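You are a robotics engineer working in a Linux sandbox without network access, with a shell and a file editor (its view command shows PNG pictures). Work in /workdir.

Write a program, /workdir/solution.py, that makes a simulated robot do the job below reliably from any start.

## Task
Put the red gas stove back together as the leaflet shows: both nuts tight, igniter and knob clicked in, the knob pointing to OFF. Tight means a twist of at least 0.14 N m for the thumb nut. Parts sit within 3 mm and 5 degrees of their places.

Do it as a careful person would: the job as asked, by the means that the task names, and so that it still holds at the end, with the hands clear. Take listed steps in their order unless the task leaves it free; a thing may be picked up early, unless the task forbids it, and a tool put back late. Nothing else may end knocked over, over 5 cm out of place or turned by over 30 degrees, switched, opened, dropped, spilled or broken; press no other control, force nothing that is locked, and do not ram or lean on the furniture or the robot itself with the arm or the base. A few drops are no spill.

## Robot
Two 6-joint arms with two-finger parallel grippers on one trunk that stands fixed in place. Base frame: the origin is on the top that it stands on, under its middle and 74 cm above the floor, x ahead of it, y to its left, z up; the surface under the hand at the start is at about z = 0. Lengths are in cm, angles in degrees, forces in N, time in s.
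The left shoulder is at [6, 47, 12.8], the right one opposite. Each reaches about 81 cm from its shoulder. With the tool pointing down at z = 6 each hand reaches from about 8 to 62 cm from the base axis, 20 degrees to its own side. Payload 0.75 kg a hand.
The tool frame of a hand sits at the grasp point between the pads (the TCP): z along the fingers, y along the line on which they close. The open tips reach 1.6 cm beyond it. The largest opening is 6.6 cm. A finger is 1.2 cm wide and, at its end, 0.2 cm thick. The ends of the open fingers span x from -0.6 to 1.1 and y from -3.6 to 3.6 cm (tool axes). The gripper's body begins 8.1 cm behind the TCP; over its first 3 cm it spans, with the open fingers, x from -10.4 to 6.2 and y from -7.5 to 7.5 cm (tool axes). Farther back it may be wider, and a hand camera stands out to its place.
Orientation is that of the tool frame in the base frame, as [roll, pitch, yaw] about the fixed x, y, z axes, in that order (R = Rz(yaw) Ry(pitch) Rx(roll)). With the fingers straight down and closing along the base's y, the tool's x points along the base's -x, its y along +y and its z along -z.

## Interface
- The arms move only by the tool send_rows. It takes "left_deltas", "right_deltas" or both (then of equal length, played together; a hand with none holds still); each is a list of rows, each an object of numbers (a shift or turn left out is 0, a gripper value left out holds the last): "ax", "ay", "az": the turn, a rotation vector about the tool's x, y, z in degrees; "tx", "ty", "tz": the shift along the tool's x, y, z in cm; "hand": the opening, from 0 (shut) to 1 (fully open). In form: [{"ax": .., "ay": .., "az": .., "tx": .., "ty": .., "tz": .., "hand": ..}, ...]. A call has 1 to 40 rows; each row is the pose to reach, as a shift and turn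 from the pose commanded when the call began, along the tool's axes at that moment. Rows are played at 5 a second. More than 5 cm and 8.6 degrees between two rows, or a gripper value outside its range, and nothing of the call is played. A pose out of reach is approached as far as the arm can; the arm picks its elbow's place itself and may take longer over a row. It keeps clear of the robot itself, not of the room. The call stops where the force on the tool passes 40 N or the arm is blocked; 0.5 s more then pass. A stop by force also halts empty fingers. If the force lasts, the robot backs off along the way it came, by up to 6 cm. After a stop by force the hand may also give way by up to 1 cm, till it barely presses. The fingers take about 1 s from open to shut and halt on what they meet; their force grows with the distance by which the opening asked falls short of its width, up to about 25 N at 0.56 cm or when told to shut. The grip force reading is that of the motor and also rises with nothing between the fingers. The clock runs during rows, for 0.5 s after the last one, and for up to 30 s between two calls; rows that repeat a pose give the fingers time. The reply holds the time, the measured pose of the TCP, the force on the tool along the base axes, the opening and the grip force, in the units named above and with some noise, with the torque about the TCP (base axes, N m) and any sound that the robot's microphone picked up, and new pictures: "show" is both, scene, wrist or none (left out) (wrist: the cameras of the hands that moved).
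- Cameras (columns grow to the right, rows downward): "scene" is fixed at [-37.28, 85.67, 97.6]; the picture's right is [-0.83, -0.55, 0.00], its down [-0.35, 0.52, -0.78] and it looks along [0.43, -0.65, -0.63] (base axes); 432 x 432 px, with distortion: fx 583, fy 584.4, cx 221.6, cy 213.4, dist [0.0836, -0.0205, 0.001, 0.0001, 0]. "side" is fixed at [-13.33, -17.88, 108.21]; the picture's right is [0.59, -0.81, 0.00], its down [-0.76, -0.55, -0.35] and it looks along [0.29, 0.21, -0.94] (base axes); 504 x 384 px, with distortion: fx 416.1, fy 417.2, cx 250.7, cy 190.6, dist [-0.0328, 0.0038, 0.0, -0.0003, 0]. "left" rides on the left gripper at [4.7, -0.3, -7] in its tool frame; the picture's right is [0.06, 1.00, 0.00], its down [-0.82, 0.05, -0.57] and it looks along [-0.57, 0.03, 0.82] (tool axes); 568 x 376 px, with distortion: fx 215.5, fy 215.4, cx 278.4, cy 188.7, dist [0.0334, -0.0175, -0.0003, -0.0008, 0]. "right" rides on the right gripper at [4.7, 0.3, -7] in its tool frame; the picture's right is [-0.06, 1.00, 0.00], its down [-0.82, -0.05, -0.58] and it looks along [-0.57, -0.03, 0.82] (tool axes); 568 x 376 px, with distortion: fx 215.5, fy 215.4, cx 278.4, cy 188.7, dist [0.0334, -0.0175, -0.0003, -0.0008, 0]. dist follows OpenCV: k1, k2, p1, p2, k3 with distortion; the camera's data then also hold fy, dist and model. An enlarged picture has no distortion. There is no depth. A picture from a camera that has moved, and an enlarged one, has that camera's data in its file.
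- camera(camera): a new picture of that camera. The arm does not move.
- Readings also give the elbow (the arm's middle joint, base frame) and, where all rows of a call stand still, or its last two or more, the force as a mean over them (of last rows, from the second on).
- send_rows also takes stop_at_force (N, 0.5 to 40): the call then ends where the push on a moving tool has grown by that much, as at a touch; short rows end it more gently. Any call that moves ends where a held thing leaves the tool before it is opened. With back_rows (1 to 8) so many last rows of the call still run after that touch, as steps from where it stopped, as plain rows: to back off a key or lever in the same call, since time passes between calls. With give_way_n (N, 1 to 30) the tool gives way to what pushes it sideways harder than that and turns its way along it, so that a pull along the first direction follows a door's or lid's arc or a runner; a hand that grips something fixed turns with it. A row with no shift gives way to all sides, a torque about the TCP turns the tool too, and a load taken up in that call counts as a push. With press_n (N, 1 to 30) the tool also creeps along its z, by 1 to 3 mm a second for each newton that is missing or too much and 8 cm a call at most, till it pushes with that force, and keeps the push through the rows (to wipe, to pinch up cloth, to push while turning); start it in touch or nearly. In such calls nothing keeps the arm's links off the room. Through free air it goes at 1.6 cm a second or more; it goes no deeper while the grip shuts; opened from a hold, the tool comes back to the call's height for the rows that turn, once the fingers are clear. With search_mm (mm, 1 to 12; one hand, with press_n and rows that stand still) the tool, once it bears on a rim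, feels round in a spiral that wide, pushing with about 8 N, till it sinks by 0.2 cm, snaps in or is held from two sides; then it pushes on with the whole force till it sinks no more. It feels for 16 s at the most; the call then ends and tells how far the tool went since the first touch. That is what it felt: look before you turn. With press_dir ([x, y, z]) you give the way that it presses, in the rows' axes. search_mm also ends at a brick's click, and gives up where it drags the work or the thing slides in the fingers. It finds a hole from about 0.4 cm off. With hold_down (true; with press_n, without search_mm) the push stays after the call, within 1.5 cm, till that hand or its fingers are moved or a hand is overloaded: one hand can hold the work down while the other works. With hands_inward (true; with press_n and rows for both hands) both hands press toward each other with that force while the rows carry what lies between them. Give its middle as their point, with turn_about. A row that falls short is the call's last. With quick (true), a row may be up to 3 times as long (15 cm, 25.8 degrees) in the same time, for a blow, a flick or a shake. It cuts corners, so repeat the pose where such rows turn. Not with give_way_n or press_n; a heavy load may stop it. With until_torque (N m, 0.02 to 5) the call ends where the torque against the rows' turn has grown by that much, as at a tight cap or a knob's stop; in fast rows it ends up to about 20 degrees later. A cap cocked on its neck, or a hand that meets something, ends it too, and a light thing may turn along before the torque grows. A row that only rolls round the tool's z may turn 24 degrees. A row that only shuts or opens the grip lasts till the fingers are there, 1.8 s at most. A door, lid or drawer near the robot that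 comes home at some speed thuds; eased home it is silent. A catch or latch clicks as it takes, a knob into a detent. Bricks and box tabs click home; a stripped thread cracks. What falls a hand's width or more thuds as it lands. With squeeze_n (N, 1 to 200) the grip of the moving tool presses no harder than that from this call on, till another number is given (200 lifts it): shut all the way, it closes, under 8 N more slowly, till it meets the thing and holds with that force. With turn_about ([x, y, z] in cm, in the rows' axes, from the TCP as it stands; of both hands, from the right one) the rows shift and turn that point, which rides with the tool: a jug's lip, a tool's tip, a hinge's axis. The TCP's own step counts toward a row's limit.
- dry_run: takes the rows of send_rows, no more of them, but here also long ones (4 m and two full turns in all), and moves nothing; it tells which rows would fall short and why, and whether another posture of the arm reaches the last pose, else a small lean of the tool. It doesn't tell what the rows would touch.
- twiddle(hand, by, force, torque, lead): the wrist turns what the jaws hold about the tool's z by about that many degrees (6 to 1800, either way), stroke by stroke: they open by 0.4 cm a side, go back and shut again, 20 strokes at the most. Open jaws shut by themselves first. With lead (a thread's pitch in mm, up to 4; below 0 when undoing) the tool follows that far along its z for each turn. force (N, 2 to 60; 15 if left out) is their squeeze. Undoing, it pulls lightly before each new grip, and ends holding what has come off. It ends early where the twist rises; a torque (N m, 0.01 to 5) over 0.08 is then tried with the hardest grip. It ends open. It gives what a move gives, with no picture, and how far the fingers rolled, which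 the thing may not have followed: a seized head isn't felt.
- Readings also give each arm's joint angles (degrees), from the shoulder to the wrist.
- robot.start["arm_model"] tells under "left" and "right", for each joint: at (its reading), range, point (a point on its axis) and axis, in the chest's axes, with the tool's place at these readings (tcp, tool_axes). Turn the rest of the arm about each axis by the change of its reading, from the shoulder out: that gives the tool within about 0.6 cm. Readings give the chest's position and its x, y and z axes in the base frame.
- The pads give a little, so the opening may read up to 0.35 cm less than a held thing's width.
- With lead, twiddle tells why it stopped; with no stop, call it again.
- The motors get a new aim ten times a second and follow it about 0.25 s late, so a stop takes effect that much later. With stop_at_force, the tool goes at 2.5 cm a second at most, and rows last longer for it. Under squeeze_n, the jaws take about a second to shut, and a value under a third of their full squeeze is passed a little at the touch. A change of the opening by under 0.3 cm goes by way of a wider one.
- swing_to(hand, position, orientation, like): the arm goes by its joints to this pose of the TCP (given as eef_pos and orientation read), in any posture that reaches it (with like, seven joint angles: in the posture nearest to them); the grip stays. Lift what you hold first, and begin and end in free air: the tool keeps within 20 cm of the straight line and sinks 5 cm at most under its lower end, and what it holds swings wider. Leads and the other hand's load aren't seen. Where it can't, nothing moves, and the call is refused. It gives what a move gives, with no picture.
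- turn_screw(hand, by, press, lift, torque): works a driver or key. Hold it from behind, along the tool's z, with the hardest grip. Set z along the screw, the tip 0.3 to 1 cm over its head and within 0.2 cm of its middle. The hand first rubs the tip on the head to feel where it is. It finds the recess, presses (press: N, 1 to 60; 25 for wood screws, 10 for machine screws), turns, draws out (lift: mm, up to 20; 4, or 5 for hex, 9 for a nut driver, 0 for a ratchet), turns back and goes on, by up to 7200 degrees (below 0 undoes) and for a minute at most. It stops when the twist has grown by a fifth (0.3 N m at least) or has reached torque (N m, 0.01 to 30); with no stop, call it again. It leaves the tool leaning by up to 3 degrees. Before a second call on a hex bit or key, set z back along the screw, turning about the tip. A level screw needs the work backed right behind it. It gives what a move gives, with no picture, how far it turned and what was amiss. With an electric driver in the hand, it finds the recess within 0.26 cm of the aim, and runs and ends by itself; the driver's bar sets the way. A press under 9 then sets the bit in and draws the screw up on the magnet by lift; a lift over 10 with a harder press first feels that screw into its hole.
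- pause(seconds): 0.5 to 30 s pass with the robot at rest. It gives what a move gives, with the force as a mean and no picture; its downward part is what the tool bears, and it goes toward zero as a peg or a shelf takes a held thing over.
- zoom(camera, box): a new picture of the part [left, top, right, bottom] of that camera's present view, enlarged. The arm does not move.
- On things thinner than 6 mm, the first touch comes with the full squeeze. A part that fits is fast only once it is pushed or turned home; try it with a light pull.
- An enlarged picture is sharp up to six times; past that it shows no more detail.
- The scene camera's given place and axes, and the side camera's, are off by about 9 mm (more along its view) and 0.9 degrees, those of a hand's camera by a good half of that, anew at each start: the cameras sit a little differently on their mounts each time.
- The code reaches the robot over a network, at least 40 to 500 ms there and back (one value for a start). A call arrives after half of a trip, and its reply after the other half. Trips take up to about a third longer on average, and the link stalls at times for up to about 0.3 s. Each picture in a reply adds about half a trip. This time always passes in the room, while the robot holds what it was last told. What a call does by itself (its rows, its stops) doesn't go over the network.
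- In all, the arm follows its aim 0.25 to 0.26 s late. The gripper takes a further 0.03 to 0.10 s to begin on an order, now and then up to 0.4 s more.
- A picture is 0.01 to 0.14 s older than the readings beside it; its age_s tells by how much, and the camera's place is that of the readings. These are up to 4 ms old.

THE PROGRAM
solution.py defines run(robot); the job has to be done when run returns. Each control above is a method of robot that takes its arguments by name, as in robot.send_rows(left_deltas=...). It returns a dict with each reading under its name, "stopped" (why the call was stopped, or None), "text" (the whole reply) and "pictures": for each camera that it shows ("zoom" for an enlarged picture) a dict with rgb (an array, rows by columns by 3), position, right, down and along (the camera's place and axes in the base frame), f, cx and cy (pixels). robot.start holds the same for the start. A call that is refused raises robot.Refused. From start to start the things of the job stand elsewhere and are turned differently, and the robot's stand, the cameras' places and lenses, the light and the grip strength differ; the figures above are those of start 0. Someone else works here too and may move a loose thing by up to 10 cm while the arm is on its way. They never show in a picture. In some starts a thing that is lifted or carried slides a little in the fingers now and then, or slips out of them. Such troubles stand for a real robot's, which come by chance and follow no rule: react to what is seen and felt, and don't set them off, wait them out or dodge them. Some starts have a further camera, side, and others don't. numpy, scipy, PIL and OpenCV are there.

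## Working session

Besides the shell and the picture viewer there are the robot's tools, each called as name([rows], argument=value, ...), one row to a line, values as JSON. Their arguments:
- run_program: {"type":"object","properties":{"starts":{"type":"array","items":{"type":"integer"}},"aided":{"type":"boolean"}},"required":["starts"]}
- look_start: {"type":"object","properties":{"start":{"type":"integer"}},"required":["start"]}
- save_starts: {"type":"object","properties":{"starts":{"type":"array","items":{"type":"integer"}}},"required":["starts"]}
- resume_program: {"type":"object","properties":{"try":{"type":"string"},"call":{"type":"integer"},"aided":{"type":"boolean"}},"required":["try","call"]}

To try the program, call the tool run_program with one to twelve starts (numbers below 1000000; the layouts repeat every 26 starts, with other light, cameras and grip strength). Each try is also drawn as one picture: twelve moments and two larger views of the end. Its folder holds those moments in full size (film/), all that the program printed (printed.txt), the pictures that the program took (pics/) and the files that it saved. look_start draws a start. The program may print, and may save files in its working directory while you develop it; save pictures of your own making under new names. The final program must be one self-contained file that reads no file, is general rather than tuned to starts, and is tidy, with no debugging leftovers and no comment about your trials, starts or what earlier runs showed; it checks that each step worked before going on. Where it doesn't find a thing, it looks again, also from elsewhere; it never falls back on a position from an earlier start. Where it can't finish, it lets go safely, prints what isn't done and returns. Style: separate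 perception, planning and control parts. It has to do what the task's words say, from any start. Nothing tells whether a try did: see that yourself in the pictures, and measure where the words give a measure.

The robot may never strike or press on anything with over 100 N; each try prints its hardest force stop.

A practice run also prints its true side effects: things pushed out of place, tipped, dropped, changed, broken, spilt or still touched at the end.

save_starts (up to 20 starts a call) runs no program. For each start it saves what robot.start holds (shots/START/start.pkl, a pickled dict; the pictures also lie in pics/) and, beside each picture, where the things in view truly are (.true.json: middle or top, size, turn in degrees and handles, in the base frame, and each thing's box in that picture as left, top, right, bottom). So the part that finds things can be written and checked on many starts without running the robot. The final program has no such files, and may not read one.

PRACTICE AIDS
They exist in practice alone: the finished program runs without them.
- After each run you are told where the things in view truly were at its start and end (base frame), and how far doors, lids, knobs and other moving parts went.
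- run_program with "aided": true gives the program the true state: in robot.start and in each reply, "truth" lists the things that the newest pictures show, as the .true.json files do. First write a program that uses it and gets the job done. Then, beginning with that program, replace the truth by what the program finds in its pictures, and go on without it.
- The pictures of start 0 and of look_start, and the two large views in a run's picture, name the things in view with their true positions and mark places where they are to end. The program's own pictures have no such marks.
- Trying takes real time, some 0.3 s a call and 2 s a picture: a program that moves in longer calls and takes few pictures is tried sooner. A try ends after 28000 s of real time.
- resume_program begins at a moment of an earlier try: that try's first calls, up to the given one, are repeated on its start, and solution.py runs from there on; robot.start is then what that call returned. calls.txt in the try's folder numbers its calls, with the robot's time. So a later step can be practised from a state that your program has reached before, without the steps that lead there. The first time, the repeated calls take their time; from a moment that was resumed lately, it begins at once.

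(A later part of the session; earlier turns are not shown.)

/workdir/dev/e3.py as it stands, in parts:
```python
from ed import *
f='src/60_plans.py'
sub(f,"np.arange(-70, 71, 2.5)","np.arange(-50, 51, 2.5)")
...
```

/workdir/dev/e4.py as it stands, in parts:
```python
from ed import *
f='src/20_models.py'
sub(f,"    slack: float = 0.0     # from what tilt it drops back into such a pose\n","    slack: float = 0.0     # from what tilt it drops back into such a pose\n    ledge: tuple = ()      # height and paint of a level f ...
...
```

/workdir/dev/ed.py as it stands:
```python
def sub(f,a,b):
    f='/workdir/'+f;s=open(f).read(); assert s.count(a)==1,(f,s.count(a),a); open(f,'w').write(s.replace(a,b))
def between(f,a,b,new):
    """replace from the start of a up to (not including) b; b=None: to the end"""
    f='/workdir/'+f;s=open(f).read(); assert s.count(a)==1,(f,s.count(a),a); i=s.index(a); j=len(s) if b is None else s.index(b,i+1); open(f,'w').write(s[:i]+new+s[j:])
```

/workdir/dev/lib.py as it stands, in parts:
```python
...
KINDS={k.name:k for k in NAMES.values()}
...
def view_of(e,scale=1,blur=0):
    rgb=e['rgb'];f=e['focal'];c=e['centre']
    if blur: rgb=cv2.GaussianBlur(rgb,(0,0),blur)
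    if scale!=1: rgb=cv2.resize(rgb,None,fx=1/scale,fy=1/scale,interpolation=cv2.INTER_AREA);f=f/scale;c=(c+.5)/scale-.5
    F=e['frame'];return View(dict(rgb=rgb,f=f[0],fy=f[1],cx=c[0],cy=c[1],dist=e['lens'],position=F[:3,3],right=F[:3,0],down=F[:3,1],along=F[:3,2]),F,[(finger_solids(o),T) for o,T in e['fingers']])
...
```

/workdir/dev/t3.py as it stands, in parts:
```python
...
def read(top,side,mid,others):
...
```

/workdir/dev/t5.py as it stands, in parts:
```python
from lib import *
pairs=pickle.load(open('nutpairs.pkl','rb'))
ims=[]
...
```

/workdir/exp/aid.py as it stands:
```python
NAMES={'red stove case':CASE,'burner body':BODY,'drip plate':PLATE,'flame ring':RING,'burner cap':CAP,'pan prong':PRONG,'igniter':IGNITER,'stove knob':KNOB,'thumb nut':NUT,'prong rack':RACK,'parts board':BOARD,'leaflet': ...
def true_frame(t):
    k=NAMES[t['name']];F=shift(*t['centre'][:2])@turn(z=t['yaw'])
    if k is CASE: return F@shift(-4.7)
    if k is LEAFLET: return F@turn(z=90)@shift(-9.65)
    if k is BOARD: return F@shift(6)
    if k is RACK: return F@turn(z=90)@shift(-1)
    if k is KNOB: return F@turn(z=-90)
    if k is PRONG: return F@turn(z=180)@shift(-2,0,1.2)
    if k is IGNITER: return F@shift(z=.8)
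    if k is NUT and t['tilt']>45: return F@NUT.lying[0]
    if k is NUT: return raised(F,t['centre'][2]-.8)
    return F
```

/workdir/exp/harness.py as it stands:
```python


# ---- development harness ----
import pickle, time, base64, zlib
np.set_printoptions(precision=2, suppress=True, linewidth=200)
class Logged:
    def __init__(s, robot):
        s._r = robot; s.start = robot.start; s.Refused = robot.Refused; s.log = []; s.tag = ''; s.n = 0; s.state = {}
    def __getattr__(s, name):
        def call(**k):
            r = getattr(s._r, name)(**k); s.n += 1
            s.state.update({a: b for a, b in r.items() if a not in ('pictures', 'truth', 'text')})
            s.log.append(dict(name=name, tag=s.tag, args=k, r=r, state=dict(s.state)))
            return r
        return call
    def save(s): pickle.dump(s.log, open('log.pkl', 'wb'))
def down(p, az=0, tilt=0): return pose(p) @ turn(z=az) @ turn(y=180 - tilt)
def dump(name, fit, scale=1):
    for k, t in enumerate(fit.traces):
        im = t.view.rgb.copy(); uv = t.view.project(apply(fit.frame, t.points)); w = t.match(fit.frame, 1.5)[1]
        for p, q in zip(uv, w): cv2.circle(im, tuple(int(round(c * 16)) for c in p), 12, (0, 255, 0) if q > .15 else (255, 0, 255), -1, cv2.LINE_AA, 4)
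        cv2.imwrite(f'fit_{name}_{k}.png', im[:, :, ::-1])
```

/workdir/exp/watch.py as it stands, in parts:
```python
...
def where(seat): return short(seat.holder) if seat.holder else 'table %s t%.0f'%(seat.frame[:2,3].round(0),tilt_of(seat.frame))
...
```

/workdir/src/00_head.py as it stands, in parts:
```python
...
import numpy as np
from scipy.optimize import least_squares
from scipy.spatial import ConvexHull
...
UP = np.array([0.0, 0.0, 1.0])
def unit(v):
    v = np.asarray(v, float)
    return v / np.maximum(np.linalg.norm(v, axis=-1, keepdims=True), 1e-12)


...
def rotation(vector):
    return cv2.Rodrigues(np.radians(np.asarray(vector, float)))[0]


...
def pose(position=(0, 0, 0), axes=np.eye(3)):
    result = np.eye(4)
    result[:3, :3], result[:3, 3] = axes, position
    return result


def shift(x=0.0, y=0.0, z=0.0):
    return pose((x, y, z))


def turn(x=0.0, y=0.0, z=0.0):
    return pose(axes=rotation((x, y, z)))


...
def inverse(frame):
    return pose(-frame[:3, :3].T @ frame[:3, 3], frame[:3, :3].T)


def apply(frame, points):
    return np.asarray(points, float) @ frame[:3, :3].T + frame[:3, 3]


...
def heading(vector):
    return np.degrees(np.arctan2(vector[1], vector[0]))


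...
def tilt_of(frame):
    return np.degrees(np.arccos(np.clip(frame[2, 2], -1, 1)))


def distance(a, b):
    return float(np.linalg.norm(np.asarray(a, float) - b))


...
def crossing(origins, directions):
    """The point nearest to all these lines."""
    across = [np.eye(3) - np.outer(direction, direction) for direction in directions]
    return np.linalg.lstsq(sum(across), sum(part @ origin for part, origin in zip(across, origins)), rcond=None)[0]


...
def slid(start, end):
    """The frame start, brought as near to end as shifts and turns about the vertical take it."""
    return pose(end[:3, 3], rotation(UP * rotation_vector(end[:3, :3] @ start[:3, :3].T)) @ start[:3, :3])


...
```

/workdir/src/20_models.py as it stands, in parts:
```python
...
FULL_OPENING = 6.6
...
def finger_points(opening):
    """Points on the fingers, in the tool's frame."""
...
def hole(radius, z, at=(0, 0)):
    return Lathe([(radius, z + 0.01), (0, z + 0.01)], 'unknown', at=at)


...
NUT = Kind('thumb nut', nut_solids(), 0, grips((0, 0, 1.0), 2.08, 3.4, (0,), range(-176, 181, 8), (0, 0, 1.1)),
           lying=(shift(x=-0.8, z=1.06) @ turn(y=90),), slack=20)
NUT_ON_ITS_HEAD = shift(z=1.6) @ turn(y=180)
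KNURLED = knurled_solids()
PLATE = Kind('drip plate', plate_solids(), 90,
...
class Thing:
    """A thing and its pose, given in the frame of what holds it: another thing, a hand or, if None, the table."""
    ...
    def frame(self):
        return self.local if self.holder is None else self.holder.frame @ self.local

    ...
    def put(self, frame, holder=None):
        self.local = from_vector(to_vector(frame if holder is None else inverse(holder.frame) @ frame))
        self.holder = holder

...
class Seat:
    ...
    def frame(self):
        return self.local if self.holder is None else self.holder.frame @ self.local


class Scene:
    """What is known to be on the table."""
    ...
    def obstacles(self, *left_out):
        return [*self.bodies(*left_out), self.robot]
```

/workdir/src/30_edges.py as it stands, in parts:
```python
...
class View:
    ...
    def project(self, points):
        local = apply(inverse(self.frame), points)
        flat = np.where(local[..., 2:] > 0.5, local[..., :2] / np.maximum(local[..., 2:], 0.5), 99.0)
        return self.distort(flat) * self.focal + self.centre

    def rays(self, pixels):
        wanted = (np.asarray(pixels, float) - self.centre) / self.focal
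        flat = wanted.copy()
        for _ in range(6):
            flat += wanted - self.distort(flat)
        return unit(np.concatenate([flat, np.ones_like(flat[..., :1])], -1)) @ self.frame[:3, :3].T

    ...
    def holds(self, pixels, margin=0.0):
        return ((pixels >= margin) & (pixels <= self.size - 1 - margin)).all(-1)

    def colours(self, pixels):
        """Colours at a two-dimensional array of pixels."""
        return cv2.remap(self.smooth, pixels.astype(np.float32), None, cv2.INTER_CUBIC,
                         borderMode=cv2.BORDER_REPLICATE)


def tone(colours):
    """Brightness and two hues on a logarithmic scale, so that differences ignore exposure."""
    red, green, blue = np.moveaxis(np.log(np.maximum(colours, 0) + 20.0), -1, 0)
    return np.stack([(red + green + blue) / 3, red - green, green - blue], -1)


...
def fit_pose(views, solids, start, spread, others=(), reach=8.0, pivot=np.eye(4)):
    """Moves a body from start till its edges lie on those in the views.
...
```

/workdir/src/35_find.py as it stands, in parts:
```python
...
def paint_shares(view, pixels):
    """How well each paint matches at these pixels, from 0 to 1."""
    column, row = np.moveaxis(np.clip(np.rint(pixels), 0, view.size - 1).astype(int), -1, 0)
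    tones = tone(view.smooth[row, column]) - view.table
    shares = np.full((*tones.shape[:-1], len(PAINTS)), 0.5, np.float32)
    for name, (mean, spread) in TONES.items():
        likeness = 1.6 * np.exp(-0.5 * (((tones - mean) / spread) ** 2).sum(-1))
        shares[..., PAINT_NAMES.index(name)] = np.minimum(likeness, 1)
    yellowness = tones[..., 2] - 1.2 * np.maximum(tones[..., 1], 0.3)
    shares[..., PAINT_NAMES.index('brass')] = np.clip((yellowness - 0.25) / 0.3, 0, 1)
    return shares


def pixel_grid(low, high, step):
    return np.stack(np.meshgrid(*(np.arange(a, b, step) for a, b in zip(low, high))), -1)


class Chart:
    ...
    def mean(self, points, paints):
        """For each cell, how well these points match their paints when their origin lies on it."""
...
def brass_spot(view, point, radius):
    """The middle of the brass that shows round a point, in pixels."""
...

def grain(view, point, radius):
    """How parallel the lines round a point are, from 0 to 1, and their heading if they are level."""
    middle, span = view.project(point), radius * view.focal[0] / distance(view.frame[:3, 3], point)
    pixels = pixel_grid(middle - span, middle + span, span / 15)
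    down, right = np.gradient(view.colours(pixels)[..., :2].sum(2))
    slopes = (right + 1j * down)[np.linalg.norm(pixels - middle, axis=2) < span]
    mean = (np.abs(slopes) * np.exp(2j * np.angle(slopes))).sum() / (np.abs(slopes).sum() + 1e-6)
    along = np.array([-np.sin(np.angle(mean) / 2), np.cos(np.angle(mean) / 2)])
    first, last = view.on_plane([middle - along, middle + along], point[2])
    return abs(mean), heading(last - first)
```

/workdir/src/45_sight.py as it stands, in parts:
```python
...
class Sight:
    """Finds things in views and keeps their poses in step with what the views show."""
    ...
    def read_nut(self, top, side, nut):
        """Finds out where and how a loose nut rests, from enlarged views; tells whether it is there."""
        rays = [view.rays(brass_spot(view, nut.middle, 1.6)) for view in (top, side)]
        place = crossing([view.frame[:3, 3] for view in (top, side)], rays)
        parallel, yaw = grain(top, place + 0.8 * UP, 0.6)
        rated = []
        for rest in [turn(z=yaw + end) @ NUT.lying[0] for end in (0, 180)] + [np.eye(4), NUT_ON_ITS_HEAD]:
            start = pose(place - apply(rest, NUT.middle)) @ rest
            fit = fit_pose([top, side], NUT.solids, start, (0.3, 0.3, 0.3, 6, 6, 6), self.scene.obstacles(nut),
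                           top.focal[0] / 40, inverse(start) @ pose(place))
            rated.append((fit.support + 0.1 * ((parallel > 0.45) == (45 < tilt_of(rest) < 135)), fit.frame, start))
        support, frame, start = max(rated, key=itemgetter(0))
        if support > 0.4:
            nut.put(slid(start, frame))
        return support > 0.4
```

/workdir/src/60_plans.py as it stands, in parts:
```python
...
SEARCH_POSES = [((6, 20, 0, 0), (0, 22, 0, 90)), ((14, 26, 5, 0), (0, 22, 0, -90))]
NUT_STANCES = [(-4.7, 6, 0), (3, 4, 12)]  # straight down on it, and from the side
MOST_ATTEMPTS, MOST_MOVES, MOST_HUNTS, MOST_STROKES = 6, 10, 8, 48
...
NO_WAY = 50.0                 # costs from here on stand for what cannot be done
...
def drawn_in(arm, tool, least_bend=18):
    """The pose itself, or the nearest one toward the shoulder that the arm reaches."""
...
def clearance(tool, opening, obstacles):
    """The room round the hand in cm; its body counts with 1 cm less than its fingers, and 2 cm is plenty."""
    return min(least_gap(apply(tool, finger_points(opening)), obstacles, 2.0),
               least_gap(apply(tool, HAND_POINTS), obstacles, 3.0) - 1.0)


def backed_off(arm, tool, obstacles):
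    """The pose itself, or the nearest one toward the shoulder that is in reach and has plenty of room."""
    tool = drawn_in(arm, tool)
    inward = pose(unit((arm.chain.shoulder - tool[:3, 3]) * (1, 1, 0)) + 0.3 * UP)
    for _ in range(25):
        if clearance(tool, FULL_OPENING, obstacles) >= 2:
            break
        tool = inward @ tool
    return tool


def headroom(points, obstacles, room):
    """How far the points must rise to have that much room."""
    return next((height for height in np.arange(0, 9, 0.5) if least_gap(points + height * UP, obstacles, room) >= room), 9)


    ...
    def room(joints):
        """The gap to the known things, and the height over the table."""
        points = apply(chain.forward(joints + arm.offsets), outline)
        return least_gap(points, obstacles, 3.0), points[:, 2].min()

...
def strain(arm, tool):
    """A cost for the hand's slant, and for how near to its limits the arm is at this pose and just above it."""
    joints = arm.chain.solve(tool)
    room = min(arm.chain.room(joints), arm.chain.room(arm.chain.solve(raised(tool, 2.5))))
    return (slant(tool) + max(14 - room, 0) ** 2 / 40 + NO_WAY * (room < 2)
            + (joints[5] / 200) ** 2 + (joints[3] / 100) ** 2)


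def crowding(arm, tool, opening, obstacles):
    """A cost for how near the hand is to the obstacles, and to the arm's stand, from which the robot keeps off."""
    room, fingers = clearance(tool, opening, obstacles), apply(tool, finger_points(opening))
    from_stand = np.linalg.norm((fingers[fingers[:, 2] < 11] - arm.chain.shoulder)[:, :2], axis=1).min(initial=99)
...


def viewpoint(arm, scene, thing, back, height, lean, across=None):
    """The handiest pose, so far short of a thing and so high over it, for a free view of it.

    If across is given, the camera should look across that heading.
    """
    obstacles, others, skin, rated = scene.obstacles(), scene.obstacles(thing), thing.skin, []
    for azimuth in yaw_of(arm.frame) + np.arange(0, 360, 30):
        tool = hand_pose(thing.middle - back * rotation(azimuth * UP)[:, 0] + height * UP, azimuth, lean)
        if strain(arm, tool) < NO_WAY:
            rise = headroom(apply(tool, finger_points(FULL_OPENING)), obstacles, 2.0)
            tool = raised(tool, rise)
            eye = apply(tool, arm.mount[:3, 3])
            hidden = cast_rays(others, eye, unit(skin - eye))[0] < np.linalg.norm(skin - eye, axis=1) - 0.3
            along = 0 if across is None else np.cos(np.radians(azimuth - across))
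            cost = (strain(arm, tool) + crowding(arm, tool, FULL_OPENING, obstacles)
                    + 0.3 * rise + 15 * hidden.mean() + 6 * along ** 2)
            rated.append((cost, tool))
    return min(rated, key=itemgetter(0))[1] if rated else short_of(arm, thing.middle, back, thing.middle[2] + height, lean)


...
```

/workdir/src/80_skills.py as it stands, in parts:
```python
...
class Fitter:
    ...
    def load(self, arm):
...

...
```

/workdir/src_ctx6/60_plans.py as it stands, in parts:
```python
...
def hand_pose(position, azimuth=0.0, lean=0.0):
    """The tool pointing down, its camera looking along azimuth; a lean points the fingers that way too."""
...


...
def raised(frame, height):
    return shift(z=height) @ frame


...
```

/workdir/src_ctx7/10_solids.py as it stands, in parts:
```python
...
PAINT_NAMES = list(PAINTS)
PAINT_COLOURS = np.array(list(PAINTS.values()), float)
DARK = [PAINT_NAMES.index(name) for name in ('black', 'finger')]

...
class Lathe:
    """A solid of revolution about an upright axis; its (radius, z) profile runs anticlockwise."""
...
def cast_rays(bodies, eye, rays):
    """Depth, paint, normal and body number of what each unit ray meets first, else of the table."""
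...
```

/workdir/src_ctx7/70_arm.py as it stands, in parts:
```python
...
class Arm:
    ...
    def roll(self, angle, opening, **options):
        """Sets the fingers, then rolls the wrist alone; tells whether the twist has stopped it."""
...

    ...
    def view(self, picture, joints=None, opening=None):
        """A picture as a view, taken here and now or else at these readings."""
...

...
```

View /workdir/view/a.png

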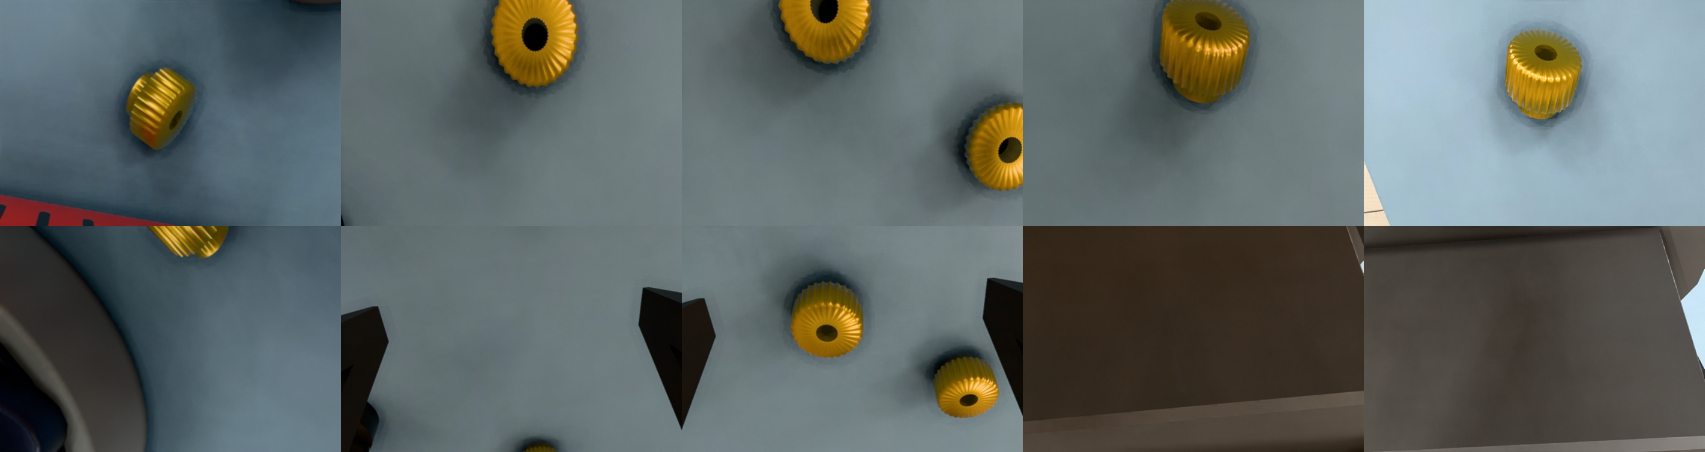

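```bash
cd /workdir && cat > dev/t6.py <<'E'
from lib import *
import time
pairs=pickle.load(open('nutpairs.pkl','rb'))
BR=PAINT_NAMES.index('brass')
SOL=[Lathe([(0.33, 0), (0.73, 0), (0.73, 0.45), (1.08, 0.55), (1.08, 1.52), (0.33, 1.6), (0.33, 0)], 'brass'),hole(0.33, 1.6), Lathe([(0, -0.01), (0.33, -0.01)], 'unknown')]
RESTS=[np.eye(4),turn(y=180)]+[turn(z=y)@turn(y=t) for t in (90,56) for y in range(0,360,15)]
def maps(view,point):
    c=brass_spot(view,point,1.6);span=2.3*view.focal[0]/distance(view.frame[:3,3],point)
    px=pixel_grid(c-span,c+span*.999,span/40)
    br=cv2.morphologyEx(paint_shares(view,px)[...,BR],cv2.MORPH_CLOSE,np.ones((5,5)))
    L=cv2.GaussianBlur(tone(view.colours(px))[...,0],(0,0),1.5)
    dip=cv2.morphologyEx(L,cv2.MORPH_BLACKHAT,cv2.getStructuringElement(cv2.MORPH_ELLIPSE,(17,17)))
    full=cv2.morphologyEx(br,cv2.MORPH_CLOSE,cv2.getStructuringElement(cv2.MORPH_ELLIPSE,(21,21)))
    return px,br,full,dip*cv2.erode(full,np.ones((5,5)))
def scores(view,point,place):
    px,br,full,dip=maps(view,point);px=px[::2,::2];full=full[::2,::2];dip=dip[::2,::2];eye=view.frame[:3,3];rays=view.rays(px).reshape(-1,3);inside=view.holds(px)
    c=np.average(px,(0,1),np.repeat((full*inside)[...,None],2,2)+1e-9);mid=eye+view.rays(c)*distance(eye,place);out=[]
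    for rest in RESTS:
        T=pose(mid-apply(rest,NUT.middle))@rest
        for it in range(2):
            _,paint,_,own=cast_rays([(SOL,T)],eye,rays);m=(own==0).reshape(full.shape)
            if it==0: T=pose((view.rays(c)-view.rays(px[m&inside].mean(0)))*distance(eye,place))@T
        h=(paint.reshape(full.shape)!=BR)&m
        iou=(np.minimum(m,full)*inside).sum()/(np.maximum(m,full)*inside).sum()
        out.append((iou,(dip*(h-.3*0)).sum()/(full.sum()+1e-6)*10, h.sum()/m.sum()*10))
    return np.array(out)
R=[]
for s,a,b in pairs:
    t=a['truth'];top,side=view_of(a),view_of(b);top.table=side.table=a['table'];mid=apply(a['start'],NUT.middle)
    place=crossing([v.frame[:3,3] for v in (top,side)],[v.rays(brass_spot(v,mid,1.6)) for v in (top,side)])
    t0=time.time()
    try: A,B=scores(top,mid,place),scores(side,mid,place)
    except Exception as e: print(s,a['n'],'fail');continue
    R.append((s,a['n'],t,A,B))
pickle.dump(R,open('nutsc.pkl','wb'));print(time.time()-t0)
tl=np.array([round(tilt_of(r)) for r in RESTS])
for s,n,t,A,B in R:
    txt=''
    for w,u in ((0,0),(.3,.2)):
        sc=(A+B)@(1,w,-w*u);k=sc.argmax();h=heading(RESTS[k][:3,2])
        rival=max(sc[j] for j in range(len(sc)) if np.degrees(np.arccos(np.clip(RESTS[j][:3,2]@RESTS[k][:3,2],-1,1)))>31)
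        txt+=' | t%3d h%4.0f iou %.2f %.2f margin %.3f %s'%(tl[k],h,A[k,0],B[k,0],sc[k]-rival,'WRONG' if abs(tl[k]-t['tilt'])>10 else '     ')
    print(s,'%2d'%n,'t%3d y%4d'%(t['tilt'],t['yaw']),txt)
E
cd dev && OMP_NUM_THREADS=1 python3 t6.py 2>&1 | grep -v Warn
```

```text
1.0772054195404053
157  1 t  0 y -47  | t180 h   0 iou 0.96 0.87 margin 0.055 WRONG | t  0 h   0 iou 0.89 0.86 margin 0.026      
157  5 t  0 y 175  | t180 h   0 iou 0.98 0.86 margin 0.025 WRONG | t  0 h   0 iou 0.91 0.87 margin 0.012      
157 10 t180 y 152  | t180 h   0 iou 0.96 0.89 margin 0.042       | t180 h   0 iou 0.96 0.89 margin 0.113      
157 14 t 56 y-171  | t 56 h 105 iou 0.89 0.91 margin 0.130       | t 56 h 105 iou 0.89 0.91 margin 0.165      
157 16 t 56 y-171  | t 56 h 105 iou 0.87 0.92 margin 0.134       | t 56 h 105 iou 0.87 0.92 margin 0.174      
157 18 t 56 y-171  | t 56 h 105 iou 0.88 0.91 margin 0.156       | t 56 h 105 iou 0.88 0.91 margin 0.189      
157 22 t 56 y  28  | t180 h   0 iou 0.89 0.88 margin 0.000 WRONG | t 56 h -30 iou 0.87 0.89 margin 0.142      
157 24 t 56 y  28  | t180 h   0 iou 0.90 0.90 margin 0.023 WRONG | t 56 h -30 iou 0.88 0.90 margin 0.138      
157 26 t 56 y  28  | t 56 h  60 iou 0.87 0.91 margin 0.009       | t 56 h -30 iou 0.86 0.88 margin 0.094      
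157 28 t 56 y  84  | t 56 h 165 iou 0.88 0.90 margin 0.165       | t 56 h 165 iou 0.88 0.90 margin 0.236      
157 32 t 56 y  28  | t180 h   0 iou 0.90 0.90 margin 0.011 WRONG | t 56 h -30 iou 0.88 0.91 margin 0.127      
157 34 t 90 y  89  | t 90 h 180 iou 0.95 0.89 margin 0.233       | t 90 h 180 iou 0.95 0.89 margin 0.230      
157 38 t 56 y  28  | t180 h   0 iou 0.89 0.90 margin 0.012 WRONG | t 56 h -45 iou 0.88 0.90 margin 0.143      
167  1 t  0 y 110  | t180 h   0 iou 0.98 0.86 margin 0.042 WRONG | t  0 h   0 iou 0.91 0.86 margin 0.010      
167  5 t 90 y -93  | t 90 h   0 iou 0.92 0.88 margin 0.128       | t 90 h   0 iou 0.92 0.88 margin 0.155      
167  9 t 90 y -69  | t 90 h-165 iou 0.91 0.86 margin 0.139       | t 90 h-165 iou 0.91 0.86 margin 0.192      
167 13 t180 y  49  | t180 h   0 iou 0.97 0.91 margin 0.028       | t180 h   0 iou 0.97 0.91 margin 0.114      
167 18 t 56 y 136  | t 56 h 180 iou 0.87 0.91 margin 0.024       | t 56 h-150 iou 0.88 0.88 margin 0.180      
167 22 t 56 y -40  | t 56 h  75 iou 0.91 0.88 margin 0.110       | t 56 h  75 iou 0.91 0.88 margin 0.139      
167 24 t 56 y -40  | t 90 h  75 iou 0.86 0.56 margin 0.078 WRONG | t 90 h  75 iou 0.86 0.56 margin 0.080 WRONG
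167 26 t180 y 109  | t 90 h -15 iou 0.84 0.78 margin 0.010 WRONG | t180 h   0 iou 0.75 0.76 margin 0.069      
167 32 t 56 y -40  | t 56 h  75 iou 0.93 0.87 margin 0.114       | t 56 h  75 iou 0.93 0.87 margin 0.151      
167 34 t  0 y 179  | t180 h   0 iou 0.98 0.88 margin 0.056 WRONG | t  0 h   0 iou 0.89 0.89 margin 0.003      
168  1 t  0 y 127  | t180 h   0 iou 0.97 0.00 margin 0.034 WRONG | t180 h   0 iou 0.97 0.00 margin 0.039 WRONG
168  4 t  0 y-149  | t 56 h-150 iou 0.89 0.49 margin 0.006 WRONG | t  0 h   0 iou 0.88 0.49 margin 0.050      
168  8 t  0 y 127  | t180 h   0 iou 0.96 0.88 margin 0.061 WRONG | t180 h   0 iou 0.96 0.88 margin 0.015 WRONG
168 12 t  0 y -70  | t 90 h -75 iou 0.92 0.91 margin 0.016 WRONG | t  0 h   0 iou 0.85 0.94 margin 0.095      
168 16 t  0 y -21  | t180 h   0 iou 0.99 0.89 margin 0.076 WRONG | t180 h   0 iou 0.99 0.89 margin 0.021 WRONG
168 20 t 90 y-178  | t 90 h -90 iou 0.93 0.93 margin 0.224       | t 90 h -90 iou 0.93 0.93 margin 0.222      
168 24 t 90 y  50  | t 90 h -45 iou 0.83 0.83 margin 0.066       | t 90 h -45 iou 0.83 0.83 margin 0.065      
168 26 t 56 y  90  | t 56 h-120 iou 0.93 0.00 margin 0.014       | t 56 h-120 iou 0.93 0.00 margin 0.029      
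168 30 t 90 y  50  | t 90 h 150 iou 0.76 0.39 margin 0.008       | t 90 h 150 iou 0.76 0.39 margin 0.028      
181  1 t  0 y  91  | t180 h   0 iou 0.98 0.87 margin 0.057 WRONG | t  0 h   0 iou 0.92 0.87 margin 0.034      
181  5 t 90 y -77  | t 90 h-165 iou 0.94 0.86 margin 0.200       | t 90 h-165 iou 0.94 0.86 margin 0.200      
181 10 t  0 y  68  | t180 h   0 iou 0.97 0.89 margin 0.029 WRONG | t  0 h   0 iou 0.93 0.90 margin 0.047      
181 14 t 56 y -50  | t 56 h 165 iou 0.93 0.00 margin 0.013       | t 56 h 165 iou 0.93 0.00 margin 0.025      
181 18 t 90 y-177  | t 90 h  90 iou 0.92 0.92 margin 0.265       | t 90 h  90 iou 0.92 0.92 margin 0.262      
181 23 t  0 y 108  | t180 h   0 iou 0.94 0.90 margin 0.027 WRONG | t  0 h   0 iou 0.91 0.90 margin 0.065      
181 27 t  0 y-112  | t 56 h-165 iou 0.81 0.85 margin 0.056 WRONG | t180 h   0 iou 0.84 0.70 margin 0.017 WRONG
181 30 t  0 y-112  | t 56 h -90 iou 0.45 0.30 margin 0.001 WRONG | t 90 h  90 iou 0.45 0.29 margin 0.008 WRONG
181 32 t  0 y-112  | t 56 h-165 iou 0.78 0.88 margin 0.084 WRONG | t180 h   0 iou 0.78 0.69 margin 0.009 WRONG
```

```bash
cd /workdir/dev && cat > e1.py <<'E'
from ed import *
s=open('../src/35_find.py').read()
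s=s[:s.index('def grain(')]+'''def nut_likeness(view, place):
    """For each way in which a nut may rest, how well its outline and its hole match the brass at this place."""
    def disc(width):
        return cv2.getStructuringElement(cv2.MORPH_ELLIPSE, (width, width))

    eye, middle = view.frame[:3, 3], view.project(place)
    span = 2.3 * view.focal[0] / distance(eye, place)
    pixels = pixel_grid(middle - span, middle + span, span / 30)
    inside, rays = view.holds(pixels), view.rays(pixels).reshape(-1, 3)
    brass = inside * cv2.morphologyEx(paint_shares(view, pixels)[..., BRASS], cv2.MORPH_CLOSE, disc(15))
    light = cv2.GaussianBlur(tone(view.colours(pixels))[..., 0], (0, 0), 1.2)
    dark = cv2.morphologyEx(light, cv2.MORPH_BLACKHAT, disc(13)) * cv2.erode(brass, disc(5))
    likeness = []
    for rest in NUT_RESTS:
        _, paint, _, owner = cast_rays([(NUT.solids, pose(place - apply(rest, KNURL)) @ rest)], eye, rays)
        paint = np.where(owner == 0, paint, 0).reshape(inside.shape)
        offset = np.subtract(center_of_mass(brass + 1e-9), center_of_mass((paint > 0) * inside + 1e-9))
        paint = np.roll(paint, np.rint(offset).astype(int), (0, 1)) * inside
        common = np.minimum(paint > 0, brass).sum() + 3 * (dark[(paint > 0) & (paint != BRASS)] - 0.2).sum()
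        likeness.append(common / (np.maximum(paint > 0, brass).sum() + 1))
    return np.array(likeness)
'''
s=s.replace("[..., PAINT_NAMES.index('brass')]","[..., BRASS]")
open('../src/35_find.py','w').write(s)
sub('src/10_solids.py',"DARK = [","BRASS = PAINT_NAMES.index('brass')\nDARK = [")
sub('src/00_head.py',"from scipy.optimize","from scipy.ndimage import center_of_mass\nfrom scipy.optimize")
sub('src/20_models.py',"NUT_ON_ITS_HEAD = shift(z=1.6) @ turn(y=180)\n","""NUT_RESTS = [np.eye(4), turn(y=180),  # upright, on its head, on its side, and tipped onto its collar
             *(turn(z=yaw) @ turn(y=tilt) for tilt in (90, 56) for yaw in range(0, 360, 15))]
KNURL = np.array([0.0, 0.0, 1.0])  # the middle of the nut's rim
""")
s=open('../src/45_sight.py').read()
s=s[:s.index("        parallel, yaw = grain(")]+'''        likeness, rated = nut_likeness(top, place) + nut_likeness(side, place), []
        for number in (0, 1, 2 + likeness[2:].argmax()):
            start = pose(place - apply(NUT_RESTS[number], KNURL)) @ NUT_RESTS[number]
            fit = fit_pose([top, side], NUT.solids, start, (0.3, 0.3, 0.3, 6, 6, 6), self.scene.obstacles(nut),
                           top.focal[0] / 40, inverse(start) @ pose(place))
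            rated.append((fit.support + likeness[number], slid(start, fit.frame)))
        quality, frame = max(rated, key=itemgetter(0))
        if quality > 1.55:
            nut.put(frame)
        return quality > 1.55
'''
open('../src/45_sight.py','w').write(s)
E
python3 e1.py; cat > t7.py <<'E'
from lib import *
import time
pairs=pickle.load(open('nutpairs.pkl','rb'))
_max=max
def max(*a,**k):
    if k.get('key') and isinstance(a[0],list) and len(a[0])==3: global Q;Q=[x[0] for x in a[0]]
    return _max(*a,**k)
import lib;lib.max=max
for s,a,b in pairs:
    t=a['truth'];top,side=view_of(a),view_of(b);top.table=side.table=a['table']
    sc=Scene([]);sc.things=[Thing(KINDS[x[0]],x[1]) for x in a['things'] if not x[2]];nut=Thing(NUT,a['start']);sc.things.append(nut)
    t0=time.time();ok=Sight(sc).read_nut(top,side,nut)
    print(s,'%2d'%a['n'],'t%3d y%4d z%.1f'%(t['tilt'],t['yaw'],t['centre'][2]),ok,np.round(Q,2),'t%.0f h%.0f z%.2f'%(tilt_of(nut.frame),heading(nut.frame[:3,2]),nut.middle[2]),'WRONG'*int(abs(tilt_of(nut.frame)-t['tilt'])>10))
print(time.time()-t0)
E
OMP_NUM_THREADS=1 python3 t7.py
```

```text
157  1 t  0 y -47 z0.8 True [2.6  2.25 1.95] t0 h0 z1.03 
157  5 t  0 y 175 z0.8 True [2.7  2.41 1.97] t0 h0 z0.99 
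157 10 t180 y 152 z0.8 True [2.49 2.61 2.04] t180 h0 z1.07 
157 14 t 56 y-171 z1.0 True [1.96 1.88 2.26] t56 h102 z1.16 
157 16 t 56 y-171 z1.0 True [1.97 1.88 2.27] t56 h101 z1.15 
157 18 t 56 y-171 z1.0 True [1.95 1.89 2.33] t56 h102 z1.15 
157 22 t 56 y  28 z1.0 True [1.95 1.9  2.41] t56 h-38 z0.98 
157 24 t 56 y  28 z1.0 True [1.97 1.88 2.33] t56 h-35 z1.09 
157 26 t 56 y  28 z1.0 True [1.99 1.94 2.32] t56 h-42 z1.16 
157 28 t 56 y  84 z1.0 True [1.83 1.78 2.28] t56 h169 z0.90 
157 32 t 56 y  28 z1.0 True [1.98 1.9  2.31] t56 h-45 z1.02 
157 34 t 90 y  89 z1.0 True [1.79 1.73 2.28] t90 h-180 z1.06 
157 38 t 56 y  28 z1.0 True [2.05 1.93 2.4 ] t56 h-45 z1.04 
167  1 t  0 y 110 z0.8 True [2.62 2.28 1.94] t0 h0 z0.70 
167  5 t 90 y -93 z1.0 True [1.99 1.91 2.37] t90 h-3 z1.09 
167  9 t 90 y -69 z1.0 True [1.97 1.81 2.38] t90 h-159 z0.87 
167 13 t180 y  49 z0.8 True [2.66 2.77 2.05] t180 h-180 z0.94 
167 18 t 56 y 136 z1.0 True [2.01 1.98 2.65] t56 h-159 z1.22 
167 22 t 56 y -40 z1.0 True [1.93 1.84 2.24] t56 h73 z1.20 
167 24 t 56 y -40 z1.0 True [1.52 1.53 1.66] t90 h-134 z1.37 WRONG
167 26 t180 y 109 z2.6 True [2.15 2.27 1.8 ] t180 h-0 z2.84 
167 32 t 56 y -40 z1.0 True [1.88 1.8  2.36] t56 h73 z1.24 
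167 34 t  0 y 179 z0.8 True [2.68 2.45 2.  ] t0 h0 z0.86 
168  1 t  0 y 127 z0.8 False [1.5  1.48 1.03] t0 h0 z0.80 
168  4 t  0 y-149 z1.4 True [2.22 1.89 1.62] t0 h0 z1.43 
168  8 t  0 y 127 z0.8 True [2.84 2.41 2.02] t0 h0 z0.90 
168 12 t  0 y -70 z0.8 True [2.61 2.22 2.02] t0 h0 z0.88 
168 16 t  0 y -21 z0.8 True [2.75 2.4  1.96] t0 h0 z0.92 
168 20 t 90 y-178 z1.0 True [1.86 1.78 2.33] t90 h-90 z1.24 
168 24 t 90 y  50 z2.9 True [1.73 1.67 2.13] t90 h-40 z3.13 
168 26 t 56 y  90 z1.0 False [1.05 1.07 1.32] t0 h0 z0.80 WRONG
168 30 t 90 y  50 z2.9 False [1.41 1.41 1.37] t90 h-40 z3.13 
181  1 t  0 y  91 z0.8 True [2.78 2.43 1.99] t0 h0 z0.83 
181  5 t 90 y -77 z1.0 True [1.95 1.84 2.33] t90 h-167 z1.23 
181 10 t  0 y  68 z0.8 True [2.86 2.47 2.22] t0 h0 z0.95 
181 14 t 56 y -50 z1.0 False [1.12 1.07 1.43] t0 h0 z0.80 WRONG
181 18 t 90 y-177 z1.0 True [1.87 1.77 2.31] t90 h92 z1.35 
181 23 t  0 y 108 z0.8 True [2.76 2.44 2.12] t0 h0 z0.92 
181 27 t  0 y-112 z2.6 True [2.3  2.13 1.82] t0 h0 z2.73 
181 30 t  0 y-112 z2.6 False [0.82 0.87 0.79] t0 h0 z0.80 
181 32 t  0 y-112 z2.6 True [2.29 2.01 1.84] t0 h0 z2.78 
1.4837846755981445
```

```bash
cd /workdir/dev && cat > e2.py <<'E'
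from ed import *
between('src/60_plans.py','def backed_off','def headroom','''def backed_off(arm, tool, obstacles):
    """The pose itself, or the nearest one up and toward the arm's stand that is in reach and has plenty of room."""
    tool = drawn_in(arm, tool)
    for _ in range(25):
        if clearance(tool, FULL_OPENING, obstacles) >= 2:
            break
        inward = (arm.chain.shoulder - tool[:3, 3]) * (1, 1, 0)
        tool = pose(unit(inward) * (np.linalg.norm(inward) > 28) + 0.4 * UP) @ tool
    return tool


''')
between('src/60_plans.py','        tool = hand_pose(thing.middle - back','            rated.append((cost, tool))','''        ideal = hand_pose(thing.middle - back * rotation(azimuth * UP)[:, 0] + height * UP, azimuth, lean)
        if strain(arm, ideal) < NO_WAY:
            rise = headroom(apply(ideal, finger_points(FULL_OPENING)), obstacles, 2.0)
            tool = backed_off(arm, raised(ideal, rise), obstacles)
            eye = apply(tool, arm.mount[:3, 3])
            hidden = cast_rays(others, eye, unit(skin - eye))[0] < np.linalg.norm(skin - eye, axis=1) - 0.3
            along = 0 if across is None else np.cos(np.radians(azimuth - across))
            cost = (strain(arm, tool) + crowding(arm, tool, FULL_OPENING, obstacles)
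                    + 0.4 * distance(tool[:3, 3], ideal[:3, 3]) + 15 * hidden.mean() + 6 * along ** 2)
''')
sub('src/60_plans.py','[(-4.7, 6, 0), (3, 4, 12)]','[(-3.6, 6, 0), (3, 4, 12)]')
E
python3 e2.py; cat ed.py; sed -n '/^def viewpoint/,/^def best_turn/p' ../src/60_plans.py; cat ../mk.sh ../exp/j2.py; sed -n '/^def least_gap/,$p' ../src/10_solids.py
```

```text
def sub(f,a,b):
    f='/workdir/'+f;s=open(f).read(); assert s.count(a)==1,(f,s.count(a),a); open(f,'w').write(s.replace(a,b))
def between(f,a,b,new):
    """replace from the start of a up to (not including) b; b=None: to the end"""
    f='/workdir/'+f;s=open(f).read(); assert s.count(a)==1,(f,s.count(a),a); i=s.index(a); j=len(s) if b is None else s.index(b,i+1); open(f,'w').write(s[:i]+new+s[j:])
def viewpoint(arm, scene, thing, back, height, lean, across=None):
    """The handiest pose, so far short of a thing and so high over it, for a free view of it.

    If across is given, the camera should look across that heading.
    """
    obstacles, others, skin, rated = scene.obstacles(), scene.obstacles(thing), thing.skin, []
    for azimuth in yaw_of(arm.frame) + np.arange(0, 360, 30):
        ideal = hand_pose(thing.middle - back * rotation(azimuth * UP)[:, 0] + height * UP, azimuth, lean)
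        if strain(arm, ideal) < NO_WAY:
            rise = headroom(apply(ideal, finger_points(FULL_OPENING)), obstacles, 2.0)
            tool = backed_off(arm, raised(ideal, rise), obstacles)
            eye = apply(tool, arm.mount[:3, 3])
            hidden = cast_rays(others, eye, unit(skin - eye))[0] < np.linalg.norm(skin - eye, axis=1) - 0.3
            along = 0 if across is None else np.cos(np.radians(azimuth - across))
            cost = (strain(arm, tool) + crowding(arm, tool, FULL_OPENING, obstacles)
                    + 0.4 * distance(tool[:3, 3], ideal[:3, 3]) + 15 * hidden.mean() + 6 * along ** 2)
            rated.append((cost, tool))
    return min(rated, key=itemgetter(0))[1] if rated else short_of(arm, thing.middle, back, thing.middle[2] + height, lean)


def best_turn(arm, options, grip, obstacles, limit=np.inf):
#!/bin/bash
cat /workdir/src/*.py /workdir/exp/harness.py "$@" > /workdir/solution.py; python3 -m py_compile /workdir/solution.py
_run=run
_fi=Fitter.__init__
def fi_(s,r): CUR['F']=s;_fi(s,r)
Fitter.__init__=fi_
_fp=Fitter.find_parts
def fp_(s): _fp(s);check_truth(s,CUR['R']);CUR['R'].tag=''
Fitter.find_parts=fp_
for n in ('look_round','hunt'):
    def mk(old):
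        def new(s,*a):
            R=CUR['R'];R.tag='keep_'+old.__name__
            try:
                R.camera(camera='scene');return old(s,*a)
            finally: R.tag=''
        return new
    setattr(Fitter,n,mk(getattr(Fitter,n)))
def run(robot):
    R=Logged(robot);CUR['R']=R;R.tag='keep'
    try: _run(R)
    except Exception as e:
        log(traceback.format_exc());print('FAILED',repr(e))
    finally: finish(R)
def least_gap(points, bodies, enough):
    """The smallest gap between the points and the bodies or the table; wider than enough counts as enough."""
    least = min(enough, points[:, 2].min())
    for solids, frame in bodies:
        local = apply(inverse(frame), points)
        for solid in solids:
            near = local[((local - solid.centre) ** 2).sum(1) < (solid.radius + max(least, 0)) ** 2]
            if len(near):
                least = min(least, solid.gap(near).min())
    return least
```

```bash
cd /workdir && cp -r src src_ctx8 && ./mk.sh exp/aid.py exp/watch.py exp/j2.py
```

```text
(no output)
```

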